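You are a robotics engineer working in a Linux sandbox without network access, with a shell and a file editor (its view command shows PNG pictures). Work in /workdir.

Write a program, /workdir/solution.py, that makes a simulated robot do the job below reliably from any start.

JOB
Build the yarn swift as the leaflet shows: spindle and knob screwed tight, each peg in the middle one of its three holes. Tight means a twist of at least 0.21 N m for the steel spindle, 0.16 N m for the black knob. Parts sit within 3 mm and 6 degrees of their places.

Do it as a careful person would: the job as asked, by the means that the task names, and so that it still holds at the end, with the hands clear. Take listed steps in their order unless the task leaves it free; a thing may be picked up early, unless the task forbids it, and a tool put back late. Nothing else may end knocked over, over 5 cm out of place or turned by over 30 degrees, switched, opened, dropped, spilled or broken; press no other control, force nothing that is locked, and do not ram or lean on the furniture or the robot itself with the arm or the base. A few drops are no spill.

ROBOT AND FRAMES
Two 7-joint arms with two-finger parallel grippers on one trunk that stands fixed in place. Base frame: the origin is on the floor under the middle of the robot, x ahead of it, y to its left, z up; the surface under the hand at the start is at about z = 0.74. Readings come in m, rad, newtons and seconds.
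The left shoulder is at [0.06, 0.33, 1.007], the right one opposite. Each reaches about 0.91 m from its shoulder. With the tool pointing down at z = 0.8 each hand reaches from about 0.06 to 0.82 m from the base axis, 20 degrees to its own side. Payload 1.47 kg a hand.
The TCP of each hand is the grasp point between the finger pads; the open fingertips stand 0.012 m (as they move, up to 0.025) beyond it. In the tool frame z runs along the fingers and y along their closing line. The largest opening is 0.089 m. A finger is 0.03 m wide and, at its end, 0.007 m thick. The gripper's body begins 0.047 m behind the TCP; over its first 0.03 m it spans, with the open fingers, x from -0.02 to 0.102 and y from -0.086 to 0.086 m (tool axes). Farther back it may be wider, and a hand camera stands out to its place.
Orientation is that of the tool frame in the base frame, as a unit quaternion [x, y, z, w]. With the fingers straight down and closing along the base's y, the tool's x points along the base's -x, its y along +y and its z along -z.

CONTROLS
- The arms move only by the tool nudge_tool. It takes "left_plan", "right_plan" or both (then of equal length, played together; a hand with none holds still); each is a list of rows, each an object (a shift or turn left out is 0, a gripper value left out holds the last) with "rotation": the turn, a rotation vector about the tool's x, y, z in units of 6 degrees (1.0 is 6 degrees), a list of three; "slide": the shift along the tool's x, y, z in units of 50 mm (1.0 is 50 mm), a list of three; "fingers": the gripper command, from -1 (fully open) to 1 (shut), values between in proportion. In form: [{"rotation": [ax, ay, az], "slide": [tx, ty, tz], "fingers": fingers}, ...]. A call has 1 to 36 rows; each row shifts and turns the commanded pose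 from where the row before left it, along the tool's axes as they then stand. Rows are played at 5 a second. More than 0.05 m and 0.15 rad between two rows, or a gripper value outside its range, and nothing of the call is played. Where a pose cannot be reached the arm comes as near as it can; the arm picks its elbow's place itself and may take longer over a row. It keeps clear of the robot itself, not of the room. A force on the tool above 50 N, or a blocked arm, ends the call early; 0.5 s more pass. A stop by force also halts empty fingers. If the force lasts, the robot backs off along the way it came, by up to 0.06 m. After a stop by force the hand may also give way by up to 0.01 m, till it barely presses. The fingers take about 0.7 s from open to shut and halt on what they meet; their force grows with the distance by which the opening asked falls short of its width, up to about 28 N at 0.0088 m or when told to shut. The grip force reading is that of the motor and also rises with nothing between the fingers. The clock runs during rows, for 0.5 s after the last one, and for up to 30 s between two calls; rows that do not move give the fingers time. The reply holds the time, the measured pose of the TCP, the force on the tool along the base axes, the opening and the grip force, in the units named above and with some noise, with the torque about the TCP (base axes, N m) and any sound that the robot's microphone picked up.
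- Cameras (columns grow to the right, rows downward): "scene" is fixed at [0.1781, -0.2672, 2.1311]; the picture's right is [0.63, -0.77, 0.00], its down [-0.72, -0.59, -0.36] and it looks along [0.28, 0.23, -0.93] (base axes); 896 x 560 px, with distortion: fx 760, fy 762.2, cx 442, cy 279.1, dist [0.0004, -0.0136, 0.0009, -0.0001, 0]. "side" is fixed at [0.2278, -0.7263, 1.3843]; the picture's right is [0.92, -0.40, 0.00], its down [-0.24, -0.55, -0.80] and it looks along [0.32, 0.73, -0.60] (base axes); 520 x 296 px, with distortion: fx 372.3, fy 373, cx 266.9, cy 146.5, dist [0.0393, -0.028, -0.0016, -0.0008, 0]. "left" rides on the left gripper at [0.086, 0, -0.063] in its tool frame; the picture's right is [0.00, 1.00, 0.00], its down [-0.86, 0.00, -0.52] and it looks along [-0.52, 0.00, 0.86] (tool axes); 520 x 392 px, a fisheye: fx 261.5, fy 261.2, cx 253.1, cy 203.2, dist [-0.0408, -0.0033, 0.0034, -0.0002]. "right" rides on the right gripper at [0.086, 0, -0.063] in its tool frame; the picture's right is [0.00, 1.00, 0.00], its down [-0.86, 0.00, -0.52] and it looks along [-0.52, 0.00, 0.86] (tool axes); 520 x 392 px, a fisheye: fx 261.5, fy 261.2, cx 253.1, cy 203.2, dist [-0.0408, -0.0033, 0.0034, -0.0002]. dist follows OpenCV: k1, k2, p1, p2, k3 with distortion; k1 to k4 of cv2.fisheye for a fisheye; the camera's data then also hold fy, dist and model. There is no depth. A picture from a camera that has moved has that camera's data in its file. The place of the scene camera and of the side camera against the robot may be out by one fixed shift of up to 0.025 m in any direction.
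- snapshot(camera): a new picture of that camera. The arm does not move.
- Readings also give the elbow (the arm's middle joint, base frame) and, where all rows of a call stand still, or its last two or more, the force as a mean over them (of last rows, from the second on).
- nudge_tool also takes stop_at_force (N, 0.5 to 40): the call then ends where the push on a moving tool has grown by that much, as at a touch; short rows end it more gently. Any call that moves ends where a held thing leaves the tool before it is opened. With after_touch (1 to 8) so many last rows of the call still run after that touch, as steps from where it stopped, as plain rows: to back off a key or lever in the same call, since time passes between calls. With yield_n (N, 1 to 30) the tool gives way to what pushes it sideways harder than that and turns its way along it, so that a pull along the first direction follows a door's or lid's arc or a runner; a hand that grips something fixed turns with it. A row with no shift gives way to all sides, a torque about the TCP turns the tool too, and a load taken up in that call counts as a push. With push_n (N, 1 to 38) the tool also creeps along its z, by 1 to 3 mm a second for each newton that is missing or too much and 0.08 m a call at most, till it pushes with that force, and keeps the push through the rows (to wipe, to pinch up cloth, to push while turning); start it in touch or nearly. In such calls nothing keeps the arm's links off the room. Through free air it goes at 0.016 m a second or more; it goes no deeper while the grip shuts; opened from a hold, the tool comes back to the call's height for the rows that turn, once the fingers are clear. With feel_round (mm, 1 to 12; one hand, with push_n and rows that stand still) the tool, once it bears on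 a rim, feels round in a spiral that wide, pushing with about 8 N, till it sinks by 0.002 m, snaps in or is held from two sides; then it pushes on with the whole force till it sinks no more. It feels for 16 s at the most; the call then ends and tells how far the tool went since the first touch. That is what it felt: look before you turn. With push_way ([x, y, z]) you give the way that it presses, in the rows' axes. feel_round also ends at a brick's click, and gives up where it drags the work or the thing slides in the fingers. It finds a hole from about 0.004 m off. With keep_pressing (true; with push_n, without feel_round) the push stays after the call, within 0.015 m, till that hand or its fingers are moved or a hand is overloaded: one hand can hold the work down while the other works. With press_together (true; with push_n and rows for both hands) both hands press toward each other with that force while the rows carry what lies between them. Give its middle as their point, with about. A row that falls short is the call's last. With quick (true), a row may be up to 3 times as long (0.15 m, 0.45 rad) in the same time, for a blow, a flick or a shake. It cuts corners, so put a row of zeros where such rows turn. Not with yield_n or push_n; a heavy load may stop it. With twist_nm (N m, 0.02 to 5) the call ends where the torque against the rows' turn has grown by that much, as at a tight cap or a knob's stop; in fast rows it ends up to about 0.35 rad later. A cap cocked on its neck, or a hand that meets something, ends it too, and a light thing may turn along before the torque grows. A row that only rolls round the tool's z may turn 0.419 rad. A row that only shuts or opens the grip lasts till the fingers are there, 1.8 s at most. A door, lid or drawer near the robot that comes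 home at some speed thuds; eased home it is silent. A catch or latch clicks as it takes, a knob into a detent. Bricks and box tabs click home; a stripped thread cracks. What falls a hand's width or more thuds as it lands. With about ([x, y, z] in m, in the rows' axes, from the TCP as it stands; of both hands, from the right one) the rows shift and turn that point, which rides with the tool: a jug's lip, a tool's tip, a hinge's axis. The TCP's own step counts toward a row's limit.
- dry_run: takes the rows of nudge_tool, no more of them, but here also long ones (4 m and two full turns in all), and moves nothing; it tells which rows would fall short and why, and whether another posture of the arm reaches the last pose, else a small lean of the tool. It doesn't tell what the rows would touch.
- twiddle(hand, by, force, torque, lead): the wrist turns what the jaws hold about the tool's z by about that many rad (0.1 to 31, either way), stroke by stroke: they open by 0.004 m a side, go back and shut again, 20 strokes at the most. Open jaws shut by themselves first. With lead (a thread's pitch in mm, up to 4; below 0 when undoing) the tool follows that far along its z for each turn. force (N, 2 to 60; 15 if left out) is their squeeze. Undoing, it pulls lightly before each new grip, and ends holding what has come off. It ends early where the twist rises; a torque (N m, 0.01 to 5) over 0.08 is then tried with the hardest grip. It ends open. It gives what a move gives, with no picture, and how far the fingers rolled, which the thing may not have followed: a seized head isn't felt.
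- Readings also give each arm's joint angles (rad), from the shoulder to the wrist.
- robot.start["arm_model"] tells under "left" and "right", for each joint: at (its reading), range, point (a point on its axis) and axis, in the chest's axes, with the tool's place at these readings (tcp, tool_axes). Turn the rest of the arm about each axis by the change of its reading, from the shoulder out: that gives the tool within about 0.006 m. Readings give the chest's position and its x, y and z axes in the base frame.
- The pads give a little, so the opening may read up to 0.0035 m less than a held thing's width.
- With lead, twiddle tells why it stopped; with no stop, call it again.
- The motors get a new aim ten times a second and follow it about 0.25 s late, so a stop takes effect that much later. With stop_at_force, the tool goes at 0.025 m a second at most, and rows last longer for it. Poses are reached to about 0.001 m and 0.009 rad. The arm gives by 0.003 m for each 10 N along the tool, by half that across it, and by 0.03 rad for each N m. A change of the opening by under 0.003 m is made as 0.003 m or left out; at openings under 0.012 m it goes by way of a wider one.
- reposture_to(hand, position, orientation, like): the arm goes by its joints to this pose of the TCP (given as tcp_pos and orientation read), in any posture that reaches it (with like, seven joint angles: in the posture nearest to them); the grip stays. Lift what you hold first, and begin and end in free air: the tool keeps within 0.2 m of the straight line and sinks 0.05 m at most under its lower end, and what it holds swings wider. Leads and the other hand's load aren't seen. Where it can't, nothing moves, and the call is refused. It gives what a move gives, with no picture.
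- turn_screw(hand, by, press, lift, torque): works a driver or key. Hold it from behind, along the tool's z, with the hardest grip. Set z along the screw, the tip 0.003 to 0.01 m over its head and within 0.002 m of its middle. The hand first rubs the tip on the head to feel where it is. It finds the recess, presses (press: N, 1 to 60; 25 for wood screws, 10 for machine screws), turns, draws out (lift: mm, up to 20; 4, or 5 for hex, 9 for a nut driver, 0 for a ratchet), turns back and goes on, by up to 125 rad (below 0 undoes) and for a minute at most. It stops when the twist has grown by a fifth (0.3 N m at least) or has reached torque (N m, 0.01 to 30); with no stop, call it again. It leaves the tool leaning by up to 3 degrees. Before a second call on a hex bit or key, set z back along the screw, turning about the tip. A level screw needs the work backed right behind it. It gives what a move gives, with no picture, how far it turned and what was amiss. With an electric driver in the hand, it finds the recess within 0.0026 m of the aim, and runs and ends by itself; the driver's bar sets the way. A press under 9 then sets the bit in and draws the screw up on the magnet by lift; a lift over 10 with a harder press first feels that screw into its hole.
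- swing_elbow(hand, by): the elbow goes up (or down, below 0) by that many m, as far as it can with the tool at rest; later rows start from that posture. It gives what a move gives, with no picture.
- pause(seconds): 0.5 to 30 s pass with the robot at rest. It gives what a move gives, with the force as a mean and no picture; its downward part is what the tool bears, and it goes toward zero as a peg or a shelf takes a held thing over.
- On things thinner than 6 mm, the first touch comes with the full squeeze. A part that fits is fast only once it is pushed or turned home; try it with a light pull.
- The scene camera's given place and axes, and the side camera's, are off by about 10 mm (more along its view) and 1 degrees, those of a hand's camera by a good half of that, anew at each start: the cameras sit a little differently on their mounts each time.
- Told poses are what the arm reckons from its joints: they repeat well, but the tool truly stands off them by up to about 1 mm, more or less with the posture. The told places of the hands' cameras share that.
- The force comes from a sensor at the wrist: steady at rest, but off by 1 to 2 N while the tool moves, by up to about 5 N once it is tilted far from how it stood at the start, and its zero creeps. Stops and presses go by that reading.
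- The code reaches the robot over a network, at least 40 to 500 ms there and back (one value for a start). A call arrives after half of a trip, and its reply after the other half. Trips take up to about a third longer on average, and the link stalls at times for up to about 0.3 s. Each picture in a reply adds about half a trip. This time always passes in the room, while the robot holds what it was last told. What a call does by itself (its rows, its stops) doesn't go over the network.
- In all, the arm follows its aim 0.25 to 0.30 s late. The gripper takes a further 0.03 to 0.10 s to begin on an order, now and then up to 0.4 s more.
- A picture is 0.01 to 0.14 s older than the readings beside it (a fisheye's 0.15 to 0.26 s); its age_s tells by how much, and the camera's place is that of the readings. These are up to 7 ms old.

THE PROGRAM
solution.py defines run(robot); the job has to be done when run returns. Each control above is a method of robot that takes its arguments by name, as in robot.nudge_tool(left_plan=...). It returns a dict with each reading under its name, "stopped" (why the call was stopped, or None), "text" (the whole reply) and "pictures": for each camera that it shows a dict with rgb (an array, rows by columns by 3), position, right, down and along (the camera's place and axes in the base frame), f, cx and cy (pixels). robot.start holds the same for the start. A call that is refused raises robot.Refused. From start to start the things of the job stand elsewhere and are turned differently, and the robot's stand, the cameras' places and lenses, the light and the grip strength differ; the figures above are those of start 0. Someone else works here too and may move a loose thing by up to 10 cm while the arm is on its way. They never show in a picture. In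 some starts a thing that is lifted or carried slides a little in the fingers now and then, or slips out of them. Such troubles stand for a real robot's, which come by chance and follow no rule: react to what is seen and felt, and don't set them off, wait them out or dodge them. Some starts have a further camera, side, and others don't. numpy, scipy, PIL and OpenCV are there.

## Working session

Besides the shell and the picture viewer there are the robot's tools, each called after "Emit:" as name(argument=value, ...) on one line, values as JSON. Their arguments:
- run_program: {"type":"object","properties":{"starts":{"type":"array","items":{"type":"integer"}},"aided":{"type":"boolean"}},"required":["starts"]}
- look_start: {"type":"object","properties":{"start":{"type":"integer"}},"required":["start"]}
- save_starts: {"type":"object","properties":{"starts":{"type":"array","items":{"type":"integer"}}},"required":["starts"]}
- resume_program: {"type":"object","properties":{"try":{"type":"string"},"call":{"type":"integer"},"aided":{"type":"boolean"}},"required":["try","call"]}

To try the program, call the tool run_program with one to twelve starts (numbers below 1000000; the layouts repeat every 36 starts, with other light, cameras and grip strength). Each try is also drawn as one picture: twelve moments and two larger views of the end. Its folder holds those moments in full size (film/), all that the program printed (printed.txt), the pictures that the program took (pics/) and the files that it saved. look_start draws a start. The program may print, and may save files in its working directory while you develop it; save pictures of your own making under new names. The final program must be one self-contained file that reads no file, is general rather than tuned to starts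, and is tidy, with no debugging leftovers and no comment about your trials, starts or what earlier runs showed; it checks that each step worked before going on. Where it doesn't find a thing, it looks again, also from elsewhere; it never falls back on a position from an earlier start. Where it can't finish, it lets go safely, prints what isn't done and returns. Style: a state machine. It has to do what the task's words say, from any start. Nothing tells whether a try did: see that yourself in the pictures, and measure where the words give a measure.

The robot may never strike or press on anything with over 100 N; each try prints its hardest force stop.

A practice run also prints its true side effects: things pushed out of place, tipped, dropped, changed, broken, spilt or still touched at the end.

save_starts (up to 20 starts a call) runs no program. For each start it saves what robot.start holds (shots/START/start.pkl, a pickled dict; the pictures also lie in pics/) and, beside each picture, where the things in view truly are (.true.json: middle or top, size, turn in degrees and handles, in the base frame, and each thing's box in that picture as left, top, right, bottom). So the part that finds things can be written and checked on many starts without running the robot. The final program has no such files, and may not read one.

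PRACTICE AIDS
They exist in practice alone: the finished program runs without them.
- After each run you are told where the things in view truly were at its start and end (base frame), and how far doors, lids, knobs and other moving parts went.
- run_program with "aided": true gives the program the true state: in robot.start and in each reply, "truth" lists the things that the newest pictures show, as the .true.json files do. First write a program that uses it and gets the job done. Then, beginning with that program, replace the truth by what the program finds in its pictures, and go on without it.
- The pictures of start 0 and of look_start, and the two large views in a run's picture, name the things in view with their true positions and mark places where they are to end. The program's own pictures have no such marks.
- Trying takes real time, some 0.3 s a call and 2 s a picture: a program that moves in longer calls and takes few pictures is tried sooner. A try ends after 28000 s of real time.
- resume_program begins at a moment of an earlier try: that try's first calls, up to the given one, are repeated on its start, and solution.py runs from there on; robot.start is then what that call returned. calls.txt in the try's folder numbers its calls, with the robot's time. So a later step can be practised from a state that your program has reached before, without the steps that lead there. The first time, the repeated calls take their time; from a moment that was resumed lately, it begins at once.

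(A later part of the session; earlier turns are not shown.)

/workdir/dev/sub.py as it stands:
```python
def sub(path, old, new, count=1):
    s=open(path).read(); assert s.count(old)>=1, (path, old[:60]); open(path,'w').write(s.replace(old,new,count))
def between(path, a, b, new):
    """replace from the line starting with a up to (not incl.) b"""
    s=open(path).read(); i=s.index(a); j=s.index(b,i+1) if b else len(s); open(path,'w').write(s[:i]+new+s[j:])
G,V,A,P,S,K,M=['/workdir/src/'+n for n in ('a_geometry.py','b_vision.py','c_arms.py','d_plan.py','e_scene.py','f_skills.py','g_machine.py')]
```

Emit:
run_program(starts=[1,2,3,4,5,7], aided=true)

```text
start 1: the program ran to its end; ended at 627 s after 227 calls; force stops 0; side effects: none; picture: runs/025_start1/film.png
truly, at the start (base frame, m): beech foot middle [0.702, -0.083, 0.753], turned -75.0 degrees; walnut foot middle [0.534, 0.129, 0.753], turned 54.0 degrees; beech arm middle [0.482, 0.463, 0.749], turned -177.0 degrees; walnut arm middle [0.409, -0.017, 0.749], turned -177.0 degrees; wooden spacer middle [0.723, 0.178, 0.753], turned 39.0 degrees; brass bearing ring middle [0.542, -0.184, 0.744], turned -145.0 degrees; brass bearing ring middle [0.418, -0.194, 0.744], turned -107.0 degrees; wooden peg middle [0.543, 0.328, 0.798], turned 107.0 degrees; wooden peg middle [0.558, 0.28, 0.798], turned 107.0 degrees; wooden peg middle [0.591, 0.343, 0.798], turned 107.0 degrees; wooden peg middle [0.605, 0.295, 0.798], turned 107.0 degrees; steel spindle middle [0.756, 0.416, 0.751], turned -78.0 degrees; black knob middle [0.553, -0.261, 0.75], turned 56.0 degrees; peg block middle [0.598, 0.319, 0.753], turned -73.0 degrees
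truly, at the end (base frame, m): beech foot middle [0.541, -0.019, 0.753], turned -171.0 degrees; walnut foot middle [0.541, -0.019, 0.753], turned -79.0 degrees; beech arm middle [0.482, 0.463, 0.749], turned -177.0 degrees; walnut arm middle [0.304, -0.016, 0.749], turned -90.0 degrees; wooden spacer middle [0.723, 0.178, 0.753], turned 39.0 degrees; brass bearing ring middle [0.542, -0.184, 0.744], turned -145.0 degrees; brass bearing ring middle [0.418, -0.194, 0.744], turned -107.0 degrees; wooden peg middle [0.543, 0.328, 0.798], turned 107.0 degrees; wooden peg middle [0.558, 0.28, 0.798], turned 107.0 degrees; wooden peg middle [0.591, 0.343, 0.798], turned 107.0 degrees; wooden peg middle [0.605, 0.295, 0.798], turned 107.0 degrees; steel spindle middle [0.541, -0.019, 0.799], turned -97.0 degrees; black knob middle [0.553, -0.261, 0.75], turned 56.0 degrees; peg block middle [0.598, 0.319, 0.753], turned -73.0 degrees; starched round mat middle [0.625, 0.72, 0.788], turned -79.0 degrees
spindle: reposture_to was refused: it found no way there; nothing moved
spindle: stopped in row 11 (left hand): the arm was blocked (arm near the other arm); the commanded pose is now the measured one
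spindle: stopped in row 11 (left hand): the arm was blocked (arm near the other arm); the commanded pose is now the measured one
spindle: stopped in row 11 (left hand): the arm was blocked (arm near the other arm); the commanded pose is now the measured one
spindle: stopped in row 12 (left hand): the arm was blocked (arm near the other arm); the commanded pose is now the measured one
spindle: reposture_to was refused: it found no way there; nothing moved
spindle: reposture_to was refused: it found no way there; nothing moved
Not done: spacer not fitted; lower ring not fitted; beech arm not fitted; walnut arm not fitted; upper ring not fitted; knob not fitted; peg 1 not fitted; peg 2 not fitted; peg 3 not fitted; peg 4 not fitted; spindle not tight
calls 227 real 643

start 2: the program ran to its end; ended at 1682 s after 696 calls; force stops 0; side effects: none; picture: runs/025_start2/film.png
truly, at the start (base frame, m): beech foot middle [0.667, -0.077, 0.753], turned 139.0 degrees; walnut foot middle [0.751, -0.417, 0.753], turned 18.0 degrees; beech arm middle [0.465, 0.116, 0.749], turned 108.0 degrees; walnut arm middle [0.385, -0.143, 0.749], turned -14.0 degrees; wooden spacer middle [0.643, -0.195, 0.753], turned 60.0 degrees; brass bearing ring middle [0.63, -0.299, 0.744], turned 8.0 degrees; brass bearing ring middle [0.492, -0.359, 0.744], turned -158.0 degrees; wooden peg middle [0.595, 0.18, 0.798], turned 90.0 degrees; wooden peg middle [0.595, 0.13, 0.798], turned 90.0 degrees; wooden peg middle [0.645, 0.18, 0.798], turned 90.0 degrees; wooden peg middle [0.645, 0.13, 0.798], turned 90.0 degrees; steel spindle middle [0.753, 0.165, 0.751], turned 146.0 degrees; black knob middle [0.523, -0.264, 0.75], turned -79.0 degrees; starched round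 mat middle [0.625, 0.52, 0.788], turned -79.0 degrees; drying stand middle [0.625, 0.52, 0.763], turned 90.0 degrees
truly, at the end (base frame, m): beech foot middle [0.49, -0.051, 0.753], turned -148.0 degrees; walnut foot middle [0.489, -0.051, 0.753], turned -58.0 degrees; beech arm middle [0.489, -0.05, 0.825], turned 77.0 degrees; walnut arm middle [0.49, -0.051, 0.825], turned -13.0 degrees; wooden spacer middle [0.49, -0.051, 0.795], turned 69.0 degrees; brass bearing ring middle [0.49, -0.051, 0.812], turned 64.0 degrees; brass bearing ring middle [0.49, -0.051, 0.838], turned -94.0 degrees; wooden peg middle [0.466, -0.157, 0.866], turned -147.0 degrees; wooden peg middle [0.513, 0.056, 0.866], turned 62.0 degrees; wooden peg middle [0.595, -0.075, 0.866], turned -58.0 degrees; wooden peg middle [0.385, -0.027, 0.869], turned 167.0 degrees; steel spindle middle [0.49, -0.051, 0.799], turned -84.0 degrees; black knob middle [0.49, -0.051, 0.853], turned -14.0 degrees; starched round mat middle [0.625, 0.52, 0.788], turned -79.0 degrees; drying stand middle [0.625, 0.52, 0.763], turned 90.0 degrees
beech foot: the walnut arm is not where it was
spindle: stopped in row 4 (left hand): the held thing left the tool; the commanded pose is now the measured one
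spindle: it does not go home
spindle: it does not go home
spindle: the spindle is not where it was
spindle: tightened with 0.28 N m
knob: the swift is not where it was
knob: reposture_to was refused: it found no way there; nothing moved
knob: reposture_to was refused: it found no way there; nothing moved
knob: tightened with 0.27 N m
The swift is built.
calls 696 real 2585

start 3: the program ran to its end; ended at 1158 s after 560 calls; force stops 0; side effects: none; picture: runs/025_start3/film.png
truly, at the start (base frame, m): beech foot middle [0.607, 0.022, 0.753], turned 148.0 degrees; walnut foot middle [0.621, -0.109, 0.753], turned 14.0 degrees; beech arm middle [0.423, 0.133, 0.749], turned -83.0 degrees; walnut arm middle [0.56, -0.288, 0.749], turned 174.0 degrees; wooden spacer middle [0.733, -0.193, 0.753], turned 168.0 degrees; brass bearing ring middle [0.671, -0.389, 0.744], turned 9.0 degrees; brass bearing ring middle [0.383, -0.108, 0.744], turned -80.0 degrees; wooden peg middle [0.621, 0.239, 0.798], turned 104.0 degrees; wooden peg middle [0.633, 0.191, 0.798], turned 104.0 degrees; wooden peg middle [0.67, 0.251, 0.798], turned 104.0 degrees; wooden peg middle [0.682, 0.202, 0.798], turned 104.0 degrees; steel spindle middle [0.833, 0.262, 0.751], turned -58.0 degrees; black knob middle [0.758, 0.006, 0.75], turned -108.0 degrees; starched round mat middle [0.675, 0.57, 0.788], turned -79.0 degrees; drying stand middle [0.675, 0.57, 0.763], turned 90.0 degrees
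truly, at the end (base frame, m): beech foot middle [0.515, -0.026, 0.753], turned -172.0 degrees; walnut foot middle [0.515, -0.026, 0.753], turned -80.0 degrees; beech arm middle [0.515, -0.026, 0.825], turned -126.0 degrees; walnut arm middle [0.515, -0.026, 0.825], turned 143.0 degrees; wooden spacer middle [0.515, -0.026, 0.795], turned 153.0 degrees; brass bearing ring middle [0.515, -0.025, 0.838], turned -1.0 degrees; brass bearing ring middle [0.515, -0.026, 0.812], turned -119.0 degrees; wooden peg middle [0.602, -0.091, 0.866], turned -67.0 degrees; wooden peg middle [0.426, 0.041, 0.866], turned 128.0 degrees; wooden peg middle [0.578, 0.063, 0.866], turned 10.0 degrees; wooden peg middle [0.451, -0.114, 0.866], turned -126.0 degrees; steel spindle middle [0.515, -0.026, 0.799], turned -127.0 degrees; black knob middle [0.515, -0.026, 0.853], turned -15.0 degrees; starched round mat middle [0.675, 0.57, 0.788], turned -79.0 degrees; drying stand middle [0.675, 0.57, 0.763], turned 90.0 degrees
spindle: tightened with 0.27 N m
knob: the swift is not where it was
knob: tightened with 0.22 N m
The swift is built.
calls 560 real 2018

start 4: the program ran to its end; ended at 2099 s after 1250 calls; force stops 0; side effects: none; picture: runs/025_start4/film.png
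truly, at the start (base frame, m): beech foot middle [0.586, 0.047, 0.753], turned 8.0 degrees; walnut foot middle [0.645, -0.199, 0.753], turned 6.0 degrees; beech arm middle [0.337, 0.168, 0.749], turned 66.0 degrees; walnut arm middle [0.472, -0.257, 0.749], turned -100.0 degrees; wooden spacer middle [0.556, -0.33, 0.753], turned 135.0 degrees; brass bearing ring middle [0.556, -0.264, 0.744], turned -146.0 degrees; brass bearing ring middle [0.682, -0.048, 0.744], turned 123.0 degrees; wooden peg middle [0.621, 0.243, 0.798], turned 92.0 degrees; wooden peg middle [0.622, 0.193, 0.798], turned 92.0 degrees; wooden peg middle [0.671, 0.244, 0.798], turned 92.0 degrees; wooden peg middle [0.672, 0.194, 0.798], turned 92.0 degrees; steel spindle middle [0.715, 0.126, 0.751], turned -36.0 degrees; black knob middle [0.662, -0.325, 0.75], turned -149.0 degrees; starched round mat middle [0.625, 0.57, 0.788], turned -79.0 degrees; drying stand middle [0.625, 0.57, 0.763], turned 90.0 degrees
truly, at the end (base frame, m): beech foot middle [0.523, -0.037, 0.753], turned 36.0 degrees; walnut foot middle [0.523, -0.037, 0.753], turned -53.0 degrees; beech arm middle [0.523, -0.037, 0.825], turned 81.0 degrees; walnut arm middle [0.523, -0.037, 0.825], turned 171.0 degrees; wooden spacer middle [0.523, -0.037, 0.795], turned 105.0 degrees; brass bearing ring middle [0.524, -0.037, 0.838], turned 176.0 degrees; brass bearing ring middle [0.524, -0.037, 0.812], turned 16.0 degrees; wooden peg middle [0.507, -0.145, 0.866], turned -144.0 degrees; wooden peg middle [0.54, 0.07, 0.866], turned 66.0 degrees; wooden peg middle [0.63, -0.053, 0.866], turned -55.0 degrees; wooden peg middle [0.416, -0.021, 0.866], turned 171.0 degrees; steel spindle middle [0.523, -0.037, 0.799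], turned -131.0 degrees; black knob middle [0.523, -0.037, 0.853], turned -75.0 degrees; starched round mat middle [0.625, 0.57, 0.788], turned -79.0 degrees; drying stand middle [0.625, 0.57, 0.763], turned 90.0 degrees
spindle: tightened with 0.27 N m
knob: the swift is not where it was
knob: the swift is not where it was
knob: the swift is not where it was
knob: the swift is not where it was
knob: the swift is not where it was
knob: tightened with 0.22 N m
peg 2: the swift is not where it was
peg 1: the swift is not where it was
peg 1: the swift is not where it was
peg 4: the fingers did not close on the part
The swift is built.
calls 1250 real 4043

start 5: the program ran to its end; ended at 732 s after 287 calls; force stops 0; side effects: sw knob on the floor; picture: runs/025_start5/film.png
truly, at the start (base frame, m): beech foot middle [0.673, 0.071, 0.753], turned 32.0 degrees; walnut foot middle [0.649, -0.039, 0.753], turned 2.0 degrees; beech arm middle [0.391, 0.123, 0.749], turned 100.0 degrees; walnut arm middle [0.5, -0.113, 0.749], turned -86.0 degrees; wooden spacer middle [0.713, -0.096, 0.753], turned 1.0 degrees; brass bearing ring middle [0.765, -0.225, 0.744], turned -39.0 degrees; brass bearing ring middle [0.375, -0.105, 0.744], turned -168.0 degrees; wooden peg middle [0.538, 0.27, 0.798], turned 103.0 degrees; wooden peg middle [0.55, 0.222, 0.798], turned 103.0 degrees; wooden peg middle [0.587, 0.282, 0.798], turned 103.0 degrees; wooden peg middle [0.598, 0.233, 0.798], turned 103.0 degrees; steel spindle middle [0.736, 0.333, 0.751], turned 39.0 degrees; black knob middle [0.604, -0.208, 0.75], turned 50.0 degrees; peg block middle [0.593, 0.257, 0.753], turned -77.0 degrees
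truly, at the end (base frame, m): beech foot middle [0.532, -0.13, 0.753], turned -36.0 degrees; walnut foot middle [0.532, -0.13, 0.753], turned 55.0 degrees; beech arm middle [0.532, -0.13, 0.825], turned 9.0 degrees; walnut arm middle [0.316, 0.136, 0.749], turned -90.0 degrees; wooden spacer middle [0.531, -0.13, 0.795], turned 25.0 degrees; brass bearing ring middle [0.765, -0.225, 0.744], turned -39.0 degrees; brass bearing ring middle [0.531, -0.13, 0.812], turned -158.0 degrees; wooden peg middle [0.538, 0.27, 0.798], turned 103.0 degrees; wooden peg middle [0.55, 0.222, 0.798], turned 103.0 degrees; wooden peg middle [0.587, 0.282, 0.798], turned 103.0 degrees; wooden peg middle [0.598, 0.233, 0.798], turned 103.0 degrees; steel spindle middle [0.532, -0.13, 0.799], turned 61.0 degrees; black knob middle [0.904, 0.566, 0.014], turned -130.0 degrees; peg block middle [0.593, 0.257, 0.753], turned -77.0 degrees; starched round mat middle [0.625, 0.72, 0.788], turned -79.0 degrees
spindle: tightened with 0.31 N m
walnut arm: the swift is not where it was
Not found: knob
Not done: walnut arm not fitted; upper ring not fitted; knob not fitted; peg 1 not fitted; peg 2 not fitted; peg 3 not fitted; peg 4 not fitted
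calls 287 real 830

start 7: the program ran to its end; ended at 1875 s after 950 calls; force stops 0; side effects: none; picture: runs/025_start7/film.png
truly, at the start (base frame, m): beech foot middle [0.694, 0.115, 0.753], turned -124.0 degrees; walnut foot middle [0.653, -0.033, 0.753], turned 179.0 degrees; beech arm middle [0.434, 0.173, 0.749], turned 121.0 degrees; walnut arm middle [0.439, -0.165, 0.749], turned -113.0 degrees; wooden spacer middle [0.691, -0.215, 0.753], turned -32.0 degrees; brass bearing ring middle [0.698, -0.27, 0.744], turned 111.0 degrees; brass bearing ring middle [0.74, -0.161, 0.744], turned -74.0 degrees; wooden peg middle [0.617, 0.334, 0.798], turned 97.0 degrees; wooden peg middle [0.623, 0.285, 0.798], turned 97.0 degrees; wooden peg middle [0.666, 0.34, 0.798], turned 97.0 degrees; wooden peg middle [0.672, 0.291, 0.798], turned 97.0 degrees; steel spindle middle [0.753, 0.354, 0.799], turned 54.0 degrees; black knob middle [0.795, -0.061, 0.75], turned -139.0 degrees; starched round mat middle [0.675, 0.67, 0.788], turned -79.0 degrees; drying stand middle [0.675, 0.67, 0.763], turned 90.0 degrees
truly, at the end (base frame, m): beech foot middle [0.516, -0.121, 0.753], turned 114.0 degrees; walnut foot middle [0.516, -0.121, 0.753], turned -155.0 degrees; beech arm middle [0.516, -0.121, 0.825], turned 160.0 degrees; walnut arm middle [0.516, -0.121, 0.825], turned -111.0 degrees; wooden spacer middle [0.516, -0.121, 0.795], turned -95.0 degrees; brass bearing ring middle [0.516, -0.121, 0.838], turned -142.0 degrees; brass bearing ring middle [0.516, -0.121, 0.812], turned -152.0 degrees; wooden peg middle [0.477, -0.223, 0.866], turned -171.0 degrees; wooden peg middle [0.556, -0.019, 0.866], turned 54.0 degrees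; wooden peg middle [0.62, -0.157, 0.866], turned -93.0 degrees; wooden peg middle [0.414, -0.084, 0.868], turned 160.0 degrees; steel spindle middle [0.516, -0.121, 0.799], turned 154.0 degrees; black knob middle [0.516, -0.121, 0.853], turned -103.0 degrees; peg block middle [0.668, 0.315, 0.753], turned -83.0 degrees; starched round mat middle [0.675, 0.67, 0.788], turned -79.0 degrees
beech foot: the fingers did not close on the part
spindle: tightened with 0.26 N m
upper ring: stopped in row 5 (right hand): the held thing left the tool; the commanded pose is now the measured one
upper ring: stopped in row 7 (right hand): the held thing left the tool; the commanded pose is now the measured one
knob: the swift is not where it was
knob: the swift is not where it was
knob: the swift is not where it was
knob: the swift is not where it was
knob: the swift is not where it was
knob: the swift is not where it was
knob: tightened with 0.23 N m
peg 1: the swift is not where it was
peg 1: the swift is not where it was
peg 2: the swift is not where it was
peg 2: the swift is not where it was
peg 3: the swift is not where it was
The swift is built.
calls 950 real 3244
```

```bash
cd /workdir
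cat runs/025_start1/notes.txt | cut -c1-200 | head -120
```

```text
0 t=0 SURVEY beech foot
   30 find spacer [723.3 177.9 753.0] 0.00
   30 find ring [541.6 -184.1 744.0] 0.00
   30 find ring [417.5 -194.0 744.0] 0.00
   30 find knob [553.2 -261.1 750.0] 0.00
   30 find spindle [756.3 415.7 751.7] 98.50
   30 missing []
   30 site [0.54 -0.02 0.74] 55.00
30 t=63 CLEAR_WAY beech foot
   30 aside walnut arm right 2.05 [0.30 -0.02]
   32 sight walnut arm [-0.51 -0.13 -0.00] 1.00 191
   34 grip 28.10 27.30 [0.10 -0.10 -0.20]
   37 load [0.36 -0.00 0.06] [0.01 0.06 -0.07] 0.92 142
40 t=103 FETCH beech foot
   40 plan right right 3.34 0.00 1.07 68.00
   42 sight beech foot [-0.72 0.31 -0.00] 1.00 111
   44 grip 38.10 28.10 [0.10 0.20 0.20]
45 t=116 MOUNT beech foot
   47 load [0.05 -0.10 0.11] [-0.00 -0.26 0.14] 1.00 89
50 t=128 CHECK beech foot
   51 swift [-0.45 0.33 -0.00] 1.00 [55.3]
   51 check beech foot [-0.16 -0.22 -0.74] 1.00 111 111
51 t=128 FETCH walnut foot
   51 plan left left 1.83 0.00 2.10 68.00
   54 sight walnut foot [0.13 -0.04 -0.00] 1.00 102
   56 grip 38.10 27.50 [-0.70 0.30 0.40]
57 t=147 MOUNT walnut foot
   59 slid? 0.37 30 [0.65 -0.47 0.00] 1.00 59
   59 load [0.52 -0.08 4.0] [0.00 -4.2 0.10] 1.00 59
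   59 swift [-0.23 -0.01 -0.00] 1.00 [55.4]
   59 aim beech foot [0.00 -0.00 -0.00] 1.00 88
   64 gap -0.26 [-0.40 0.50 0.10]
65 t=167 CHECK walnut foot
   66 swift [0.53 0.31 -0.00] 0.97 [55.5 145.5]
   66 check walnut foot [-0.17 0.23 -0.76] 1.00 85 85
66 t=167 FETCH spindle
   66 plan left right 1.85 0.00 2.99 59.50
   68 sight spindle [0.11 0.99 -0.00] 0.84 103
   70 grip 29.60 28.10 [0.20 0.50 -0.50]
71 t=182 HAND_OVER spindle
   75 handover [-0.48 0.30 -1.5] [-0.59 -0.70 -0.00] 0.78 115
   80 grip 8.10 28.00 [0.80 -2.1 -0.60]
82 t=211 MOUNT spindle
   84   ERR spindle [-2.1 1.3 0.88] tilt 4 0.64
   84 load [0.98 0.02 0.01] [-0.03 0.31 -0.00] 1.00 50
   84 swift [-0.23 -0.48 -0.00] 1.00 [55.5 145.5]
   84 aim walnut foot [-0.03 0.08 -0.00] 1.00 62
   89 gap 13.77 [0.0 -0.40 0.40]
   91 gap 13.97 [0.20 -0.40 0.30]
   93 gap 0.97 [0.20 0.10 0.10]
   94 stroke 4.58 [-0.14 -0.37 -2.2] [-0.20 -0.10 0.30] 0.02 False
   96 stroke 9.82 [-0.24 0.43 -2.5] [-1.5 0.10 2.6] 0.03 False
   99 stroke 15.06 [1.2 -0.17 -3.5] [-1.3 -0.50 3.9] 0.03 False
   101 stroke 20.31 [-1.0 0.23 -5.7] [-1.0 -0.50 3.0] 0.03 False
   103 stroke 25.55 [0.56 -0.57 -5.4] [-1.4 -1.0 3.1] 0.03 False
   105 stroke 30.79 [-0.34 0.03 -7.3] [0.20 -0.60 2.7] 0.03 False
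   107 stroke 36.03 [0.26 0.63 -8.2] [0.10 -0.60 2.5] 0.05 False
108 t=301 CHECK spindle
   109 swift [2.3 1.2 -0.00] 0.98 [10.3 101.5]
   109 check spindle [-0.13 -0.09 -0.64] 0.85 68 78
109 t=301 TIGHTEN spindle
   109 tighten plan 6.54 1
   112 swift [-0.73 -0.50 0.00] 0.91 [10.2 101.5]
   114 grip 38.10 27.70 [-0.30 0.30 0.50]
   115 !! left hand out of reach, approached as far as the arm can: row 13 (row 13: the arm would meet the other arm; short by 0.033 m and 0.087 rad)
   115 travel fell short left [52.3 -155.9 -190.8] [-1.222, -0.723, 1.398, 1.684, 0.253, 1.508, 0.956]
   117 REFUSED reposture_to it found no way there; nothing moved
   117 MISHAP reposture_to was refused: it found no way there; nothing moved
117 t=324 RECOVER spindle
   118 !! right hand out of reach, approached as far as the arm can: row 2 (row 2: the arm would meet the other arm; short by 0.012 m and 0.0 rad)
119 t=328 SEARCH spindle
   120 !! right hand out of reach, approached as far as the arm can: row 2 (row 2: the arm would meet the other arm; short by 0.011 m and 0.0 rad)
   121 !! right hand out of reach, approached as far as the arm can: row 1 (row 1: the arm would meet the other arm; short by 0.01 m and 0.052 rad)
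   121 travel fell short right [-160.1 -502.5 183.1] [1.356, 1.089, -1.044, 1.178, 0.56, 1.424, -1.223]
   122 !! right hand out of reach, approached as far as the arm can: row 1 (row 1: the arm would meet the other arm; short by 0.026 m and 0.0 rad)
   129 missing []
129 t=354 TIGHTEN spindle
   129 tighten plan 6.53 1
   131 swift [-0.06 -0.15 -0.00] 0.83 [10.2 101.3]
   133 grip 38.10 28.10 [-0.30 0.60 0.60]
   134 !! left hand out of reach, approached as far as the arm can: row 11 (row 11: the arm would meet the other arm; short by 0.021 m and 0.052 rad)
   134 !! stopped in row 11 (left hand): the arm was blocked (arm near the other arm); the commanded pose is now the measured one
   134 MISHAP stopped in row 11 (left hand): the arm was blocked (arm near the other arm); the commanded pose is now the measured one
134 t=370 RECOVER spindle
   135 !! right hand out of reach, approached as far as the arm can: row 2 (row 2: the arm would meet the other arm; short by 0.012 m and 0.0 rad)
136 t=375 SEARCH spindle
   137 !! right hand out of reach, approached as far as the arm can: row 2 (row 2: the arm would meet the other arm; short by 0.031 m and 0.0 rad)
   138 !! right hand out of reach, approached as far as the arm can: row 7 (row 7: the arm is stretched; short by 0.007 m and 0.035 rad)
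   138 travel fell short right [-233.7 -482.1 191.2] [0.663, 1.288, 0.185, 0.37, -0.449, 1.724, -0.565]
   139 !! right hand out of reach, approached as far as the arm can: row 1 (row 1: the arm is stretched; short by 0.01 m and 0.0 rad)
   145 missing []
145 t=395 TIGHTEN spindle
   145 tighten plan 6.53 1
   148 swift [0.10 -0.45 0.00] 0.82 [10.0 101.1]
   150 grip 38.10 28.20 [-0.80 0.40 1.0]
   151 !! left hand out of reach, approached as far as the arm can: row 11 (row 11: the arm would meet the other arm; short by 0.022 m and 0.052 rad)
   151 !! stopped in row 11 (left hand): the arm was blocked (arm near the other arm); the commanded pose is now the measured one
   151 MISHAP stopped in row 11 (left hand): the arm was blocked (arm near the other arm); the commanded pose is now the measured one
151 t=419 RECOVER spindle
   152 !! right hand out of reach, approached as far as the arm can: row 2 (row 2: the arm would meet the other arm; short by 0.012 m and 0.0 rad)
153 t=423 SEARCH spindle
   154 !! right hand out of reach, approached as far as the arm can: row 2 (row 2: the arm would meet the other arm; short by 0.031 m and 0.0 rad)
   155 !! right hand out of reach, approached as far as the arm can: row 7 (row 7: the arm is stretched; short by 0.005 m and 0.017 rad)
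   155 travel fell short right [-235.8 -479.1 191.3] [0.627, 1.248, 0.272, 0.449, -0.518, 1.698, -0.532]
   156 !! right hand out of reach, approached as far as the arm can: row 1 (row 1: the arm is stretched; short by 0.01 m and 0.0 rad)
   162 missing []
162 t=443 TIGHTEN spindle
   162 tighten plan 6.51 1
   165 swift [-0.16 0.47 -0.00] 0.87 [9.8 101.0]
   167 grip 38.10 28.40 [-0.60 0.10 0.80]
   168 !! left hand out of reach, approached as far as the arm can: row 11 (row 11: the arm would meet the other arm; short by 0.021 m and 0.052 rad)
   168 !! stopped in row 11 (left hand): the arm was blocked (arm near the other arm); the commanded pose is now the measured one
   168 MISHAP stopped in row 11 (left hand): the arm was blocked (arm near the other arm); the commanded pose is now the measured one
168 t=466 RECOVER spindle
   169 !! right hand out of reach, approached as far as the arm can: row 2 (row 2: the arm would meet the other arm; short by 0.012 m and 0.0 rad)
170 t=470 SEARCH spindle
   171 !! right hand out of reach, approached as far as the arm can: row 2 (row 2: the arm would meet the other arm; short by 0.031 m and 0.0 rad)
   172 !! right hand out of reach, approached as far as the arm can: row 7 (row 7: the arm is stretched; short by 0.004 m and 0.017 rad)
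   172 travel fell short right [-237.6 -479.4 189.9] [0.642, 1.265, 0.22, 0.41, -0.471, 1.703, -0.543]
   173 !! right hand out of reach, approached as far as the arm can: row 1 (row 1: the arm is stretched; short by 0.01 m and 0.0 rad)
```

View /workdir/runs/025_start1/film.png

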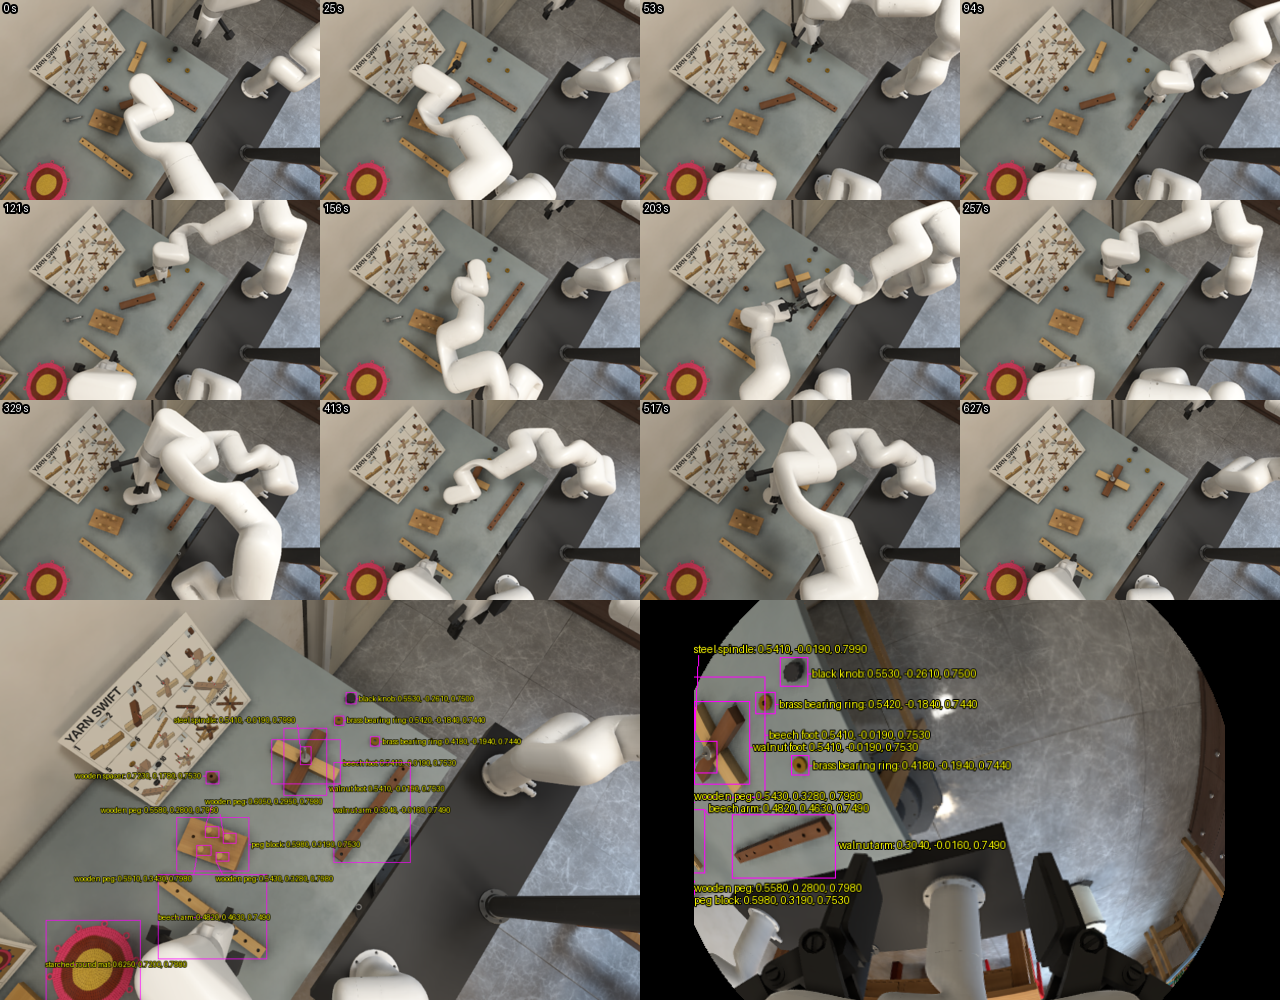

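```bash
cd /workdir && grep -h "!!\|fell short\|REFUSED" runs/025_start{2,3,4,5,7}/notes.txt | cut -c1-220; grep "tighten plan" runs/025_*/notes.txt | cut -c1-100
```

```text
   78 !! stopped in row 4 (left hand): the held thing left the tool; the commanded pose is now the measured one
   460 !! left hand out of reach, approached as far as the arm can: row 5 (row 5: the arm would meet the other arm; short by 0.039 m and 0.0 rad)
   460 travel fell short left [-27.3 542.6 22.3] [0.654, 0.33, 0.559, 1.625, -0.747, 1.417, 1.944]
   461 !! left hand out of reach, approached as far as the arm can: row 1 (row 1: the arm would meet the other arm; short by 0.022 m and 0.0 rad)
   462 REFUSED reposture_to it found no way there; nothing moved
   464 !! left hand out of reach, approached as far as the arm can: row 5 (row 5: the arm would meet the other arm; short by 0.012 m and 0.0 rad)
   465 !! left hand out of reach, approached as far as the arm can: row 1 (row 1: the arm would meet the other arm; short by 0.04 m and 0.0 rad)
   465 travel fell short left [-26.5 542.9 -11.4] [0.667, 0.316, 0.56, 1.55, -0.731, 1.489, 1.897]
   467 REFUSED reposture_to it found no way there; nothing moved
   469 !! left hand out of reach, approached as far as the arm can: row 4 (row 4: the arm would meet the other arm; short by 0.005 m and 0.0 rad)
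   470 !! left hand out of reach, approached as far as the arm can: row 1 (row 1: the arm would meet the other arm; short by 0.044 m and 0.0 rad)
   470 travel fell short left [-27.0 542.8 -43.2] [0.681, 0.314, 0.559, 1.468, -0.724, 1.56, 1.852]
   191 !! left hand out of reach, approached as far as the arm can: row 1 (row 1: joint 7 at its end (1 is at the shoulder); short by 0.004 m and 0.017 rad)
   230 !! left hand out of reach, approached as far as the arm can: row 2 (row 2: joint 7 at its end (1 is at the shoulder); short by 0.005 m and 0.0 rad)
   483 !! left hand out of reach, approached as far as the arm can: row 14 (row 14: joint 6, 7 at its end (1 is at the shoulder); short by 0.02 m and 0.0 rad)
   483 travel fell short left [24.1 -81.4 -23.4] [-2.107, -1.1, 1.763, 1.028, -2.072, -1.662, 3.063]
   484 !! left hand out of reach, approached as far as the arm can: row 1 (row 1: joint 6, 7 at its end (1 is at the shoulder); short by 0.018 m and 0.0 rad)
   1227 !! left hand out of reach, approached as far as the arm can: row 1 (row 1: joint 1 at its end (1 is at the shoulder); short by 0.004 m and 0.017 rad)
   1228 !! left hand out of reach, approached as far as the arm can: row 1 (row 1: joint 1 at its end (1 is at the shoulder); short by 0.011 m and 0.017 rad)
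   40 !! heard: thud, thud, thud, thud
   217 !! stopped in row 5 (right hand): the held thing left the tool; the commanded pose is now the measured one
   229 !! heard: thud
   229 !! stopped in row 7 (right hand): the held thing left the tool; the commanded pose is now the measured one
   342 !! left hand out of reach, approached as far as the arm can: row 5 (row 5: the arm would meet the other arm; short by 0.04 m and 0.0 rad)
   342 travel fell short left [-39.4 588.1 47.2] [-1.611, -0.508, 2.594, 1.47, -0.286, 1.253, 1.581]
   343 !! left hand out of reach, approached as far as the arm can: row 1 (row 1: the arm would meet the other arm; short by 0.024 m and 0.0 rad)
   405 !! left hand out of reach, approached as far as the arm can: row 5 (row 5: the arm would meet the other arm; short by 0.015 m and 0.0 rad)
   405 travel fell short left [-39.6 596.9 7.5] [-1.176, -0.723, 2.0, 1.475, -0.063, 1.197, 1.454]
   406 !! left hand out of reach, approached as far as the arm can: row 1 (row 1: the arm would meet the other arm; short by 0.008 m and 0.0 rad)
   468 !! left hand out of reach, approached as far as the arm can: row 5 (row 5: the arm would meet the other arm; short by 0.04 m and 0.0 rad)
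   468 travel fell short left [-42.4 595.6 26.1] [0.489, 0.621, 0.953, 1.405, -1.052, 1.583, 1.96]
   469 !! left hand out of reach, approached as far as the arm can: row 1 (row 1: the arm would meet the other arm; short by 0.025 m and 0.0 rad)
   530 !! left hand out of reach, approached as far as the arm can: row 5 (row 5: the arm would meet the other arm; short by 0.015 m and 0.0 rad)
   530 travel fell short left [-42.4 597.3 7.8] [-1.19, -0.728, 2.007, 1.461, -0.061, 1.206, 1.449]
   531 !! left hand out of reach, approached as far as the arm can: row 1 (row 1: the arm would meet the other arm; short by 0.008 m and 0.0 rad)
   631 !! left hand out of reach, approached as far as the arm can: row 5 (row 5: the arm would meet the other arm; short by 0.013 m and 0.0 rad)
   631 travel fell short left [-42.0 596.8 5.9] [-1.166, -0.737, 1.976, 1.478, -0.051, 1.19, 1.436]
   632 !! left hand out of reach, approached as far as the arm can: row 1 (row 1: the arm would meet the other arm; short by 0.006 m and 0.0 rad)
   694 !! left hand out of reach, approached as far as the arm can: row 5 (row 5: the arm would meet the other arm; short by 0.039 m and 0.0 rad)
   694 travel fell short left [-46.9 598.9 22.5] [0.518, 0.621, 0.913, 1.374, -1.033, 1.578, 1.941]
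   695 !! left hand out of reach, approached as far as the arm can: row 1 (row 1: the arm would meet the other arm; short by 0.023 m and 0.0 rad)
runs/025_start1/notes.txt:   109 tighten plan 6.54 1
runs/025_start1/notes.txt:   129 tighten plan 6.53 1
runs/025_start1/notes.txt:   145 tighten plan 6.53 1
runs/025_start1/notes.txt:   162 tighten plan 6.51 1
runs/025_start1/notes.txt:   179 tighten plan 6.47 1
runs/025_start1/notes.txt:   196 tighten plan 6.50 1
runs/025_start1/notes.txt:   215 tighten plan 6.46 1
runs/025_start2/notes.txt:   217 tighten plan 4.01 4
runs/025_start2/notes.txt:   412 tighten plan 5.95 7
runs/025_start2/notes.txt:   485 tighten plan 5.95 7
runs/025_start3/notes.txt:   106 tighten plan 5.28 2
runs/025_start3/notes.txt:   260 tighten plan 4.87 8
runs/025_start3/notes.txt:   320 tighten plan 5.49 8
runs/025_start4/notes.txt:   107 tighten plan 4.22 3
runs/025_start4/notes.txt:   476 tighten plan 6.11 6
runs/025_start4/notes.txt:   540 tighten plan 4.05 6
runs/025_start4/notes.txt:   601 tighten plan 6.05 6
runs/025_start4/notes.txt:   662 tighten plan 3.79 6
runs/025_start4/notes.txt:   722 tighten plan 6.06 6
runs/025_start4/notes.txt:   782 tighten plan 4.05 6
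runs/025_start5/notes.txt:   115 tighten plan 4.13 3
runs/025_start7/notes.txt:   109 tighten plan 4.30 4
runs/025_start7/notes.txt:   294 tighten plan 5.94 6
runs/025_start7/notes.txt:   357 tighten plan 4.82 7
runs/025_start7/notes.txt:   419 tighten plan 5.93 7
runs/025_start7/notes.txt:   482 tighten plan 4.82 7
runs/025_start7/notes.txt:   544 tighten plan 4.81 7
runs/025_start7/notes.txt:   646 tighten plan 5.94 7
runs/025_start7/notes.txt:   708 tighten plan 6.12 5
```

```bash
cd /workdir && grep -v " stroke \| grip " runs/025_start5/notes.txt | cut -c1-150 | sed -n 1,140p
```

```text
0 t=0 SURVEY beech foot
   30 find spacer [712.8 -96.6 753.0] 0.00
   30 find ring [765.0 -225.7 744.0] 0.00
   30 find ring [373.7 -105.4 744.0] 0.00
   30 find knob [603.5 -208.7 750.0] 0.00
   30 find spindle [736.7 331.4 751.7] 98.50
   30 missing []
   30 site [0.53 -0.13 0.74] 160.00
30 t=60 CLEAR_WAY beech foot
   30 aside knob right 2.42 [0.68 -0.32]
   32 sight knob [1.3 0.01 -0.00] 0.94 40
   37 load [-0.25 -0.17 0.01] [0.03 0.03 0.00] 0.85 20
   40 !! heard: thud, thud, thud, thud
40 t=97 CLEAR_WAY beech foot
   40 aside walnut arm right 2.32 [0.32 -0.12]
   42 sight walnut arm [0.00 0.19 -0.00] 1.00 191
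   47 load [0.03 -0.09 0.05] [0.05 -0.09 0.17] 0.90 135
50 t=122 FETCH beech foot
   50 plan left left 1.78 0.00 1.24 68.00
   53 sight beech foot [-0.39 -0.15 0.00] 1.00 112
56 t=140 MOUNT beech foot
   58 load [-0.24 -0.16 -0.03] [0.03 0.06 0.17] 0.94 70
61 t=152 CHECK beech foot
   62 swift [0.57 -0.01 0.00] 1.00 [159.9]
   62   ERR beech foot [-1.4 -1.0 0.00] tilt 0 0.00
   62 check beech foot [-0.00 0.00 -0.00] 1.00 113 113
62 t=152 FETCH walnut foot
   62 plan right right 1.61 0.38 2.06 68.00
   65 sight walnut foot [0.57 -0.35 -0.00] 1.00 113
68 t=171 MOUNT walnut foot
   70 load [0.28 -0.02 0.03] [0.02 -0.11 0.21] 0.73 63
   70 swift [0.79 0.39 -0.00] 1.00 [159.9]
   70 aim beech foot [-0.01 0.00 -0.00] 1.00 95
   75 gap 0.16 [0.0 0.30 -0.40]
76 t=190 CHECK walnut foot
   77 swift [-0.13 -0.75 -0.00] 0.99 [160.0 -110.1]
   77 check walnut foot [-0.28 -0.37 -1.6] 1.00 106 106
77 t=190 FETCH spindle
   77 plan left right 2.36 0.00 3.24 59.50
   80 sight spindle [1.3 0.56 0.00] 0.78 100
83 t=207 HAND_OVER spindle
   87 handover [-0.09 0.13 -0.28] [-0.01 -0.05 0.00] 0.95 151
94 t=236 MOUNT spindle
   96 load [0.53 0.00 -0.01] [0.03 0.18 -0.00] 0.93 52
   96 swift [-0.64 -0.35 -0.00] 0.96 [160.2 -110.0]
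   96 aim walnut foot [-0.05 0.04 -0.00] 0.96 147
   99 gap -0.16 [0.60 0.50 -0.10]
114 t=318 CHECK spindle
   115 swift [1.5 -0.25 -0.00] 1.00 [144.4 -124.6]
   115 check spindle [0.19 0.34 -0.67] 0.98 75 77
115 t=318 TIGHTEN spindle
   115 tighten plan 4.13 3
   117 swift [-0.80 0.26 -0.00] 0.99 [144.3 -124.6]
   121 swift [-0.37 0.32 -0.00] 0.64 [144.7 -124.3]
   130 torque 0.21 -0.03 2.62 -0.02
   133 torque 0.20 -0.03 4.53 -0.15
   136 torque 0.20 -0.03 6.15 -0.10
   139 torque 0.15 -0.03 8.08 -0.04
   142 torque 0.15 -0.03 9.67 0.03
   145 torque 0.21 -0.03 11.40 -0.08
   148 torque 0.25 -0.03 12.95 -0.15
   151 torque 0.17 -0.03 14.75 -0.05
   154 torque 0.25 -0.03 16.26 -0.17
   157 torque 0.31 -0.03 18.21 -0.22
160 t=399 FETCH spacer
   160 plan right right 1.43 0.71 1.98 57.00
   162 sight spacer [-0.08 0.02 -0.00] 1.00 60
166 t=419 MOUNT spacer
   168 load [0.38 0.03 -0.04] [-0.03 0.05 -0.00] 1.00 39
   168 swift [0.39 -0.35 0.00] 0.85 [144.3 -124.7]
   168 aim spindle [-0.29 -0.07 0.00] 0.90 60
   173 gap 0.13 [0.20 0.90 0.10]
174 t=438 CHECK spacer
   175 swift [0.37 0.04 -0.00] 0.66 [144.3 -124.6]
   175 check spacer [0.0 0.0 0.0] 0.00 0 0
175 t=438 FETCH lower ring
   175 plan right right 1.15 0.00 2.02 56.50
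   177 sight ring [0.57 0.38 -0.00] 0.99 52
180 t=450 MOUNT lower ring
   182 load [0.70 -0.02 0.02] [-0.01 -0.11 -0.00] 1.00 42
   182 swift [-0.00 -0.25 -0.00] 0.78 [144.3 -124.7]
   182 aim spindle [0.10 0.29 -0.00] 0.99 63
   187 gap 44.18 [0.60 0.80 -1.1]
   189 gap 44.68 [0.0 0.80 -0.60]
   191 gap 0.18 [0.70 1.1 0.0]
192 t=475 CHECK lower ring
   193 swift [-0.08 0.34 -0.00] 0.78 [144.3 -124.6]
   193 check lower ring [0.0 0.0 0.0] 0.00 0 0
193 t=475 FETCH beech arm
   193 plan right right 1.50 0.00 0.94 58.00
   195 sight beech arm [1.1 0.52 -0.00] 1.00 195
198 t=488 MOUNT beech arm
   200 load [0.40 -0.08 0.04] [-0.00 -0.05 -0.05] 1.00 141
   200 swift [-0.45 -0.11 -0.00] 0.93 [144.1 -124.8]
   200 aim spindle [0.30 0.02 -0.00] 0.99 29
   205 gap 0.20 [0.50 0.80 -0.70]
206 t=506 CHECK beech arm
   207 swift [0.65 0.14 -0.00] 0.84 [144.2 -124.8 -170.8]
   207 check beech arm [-0.22 0.18 -0.40] 1.00 133 133
207 t=506 FETCH walnut arm
   207 plan left left 1.35 0.00 1.57 58.00
   210 sight walnut arm [-0.62 0.13 -0.00] 0.86 187
213 t=524 MOUNT walnut arm
   215 load [0.61 0.12 0.05] [0.01 0.50 0.06] 0.97 132
   215 swift [0.0 0.0 0.0] None [144.2 -124.8 -170.8]
   215 MISHAP the swift is not where it was
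215 t=528 RECOVER walnut arm
216 t=529 SEARCH walnut arm
   220 gone knob 0.00 46
   220 find knob None None
   220 missing ['knob']
   224 find knob None None
   224 missing ['knob']
   226   ERR walnut arm [-0.53 -1.4 0.95] tilt 1 0.05
   226 load [-0.06 -0.20 0.04] [0.04 -0.04 0.07] 0.88 139
   258 find knob None None
   258 missing ['knob']
   262 find knob None None
   262 missing ['knob']
   267 find knob None None
   267 missing ['knob']
   271 find knob None None
   271 missing ['knob']
   276 find knob None None
   276 missing ['knob']
   281 find knob None None
   281 missing ['knob']
   285 find knob None None
   285 missing ['knob']
285 t=720 GIVE_UP walnut arm
```

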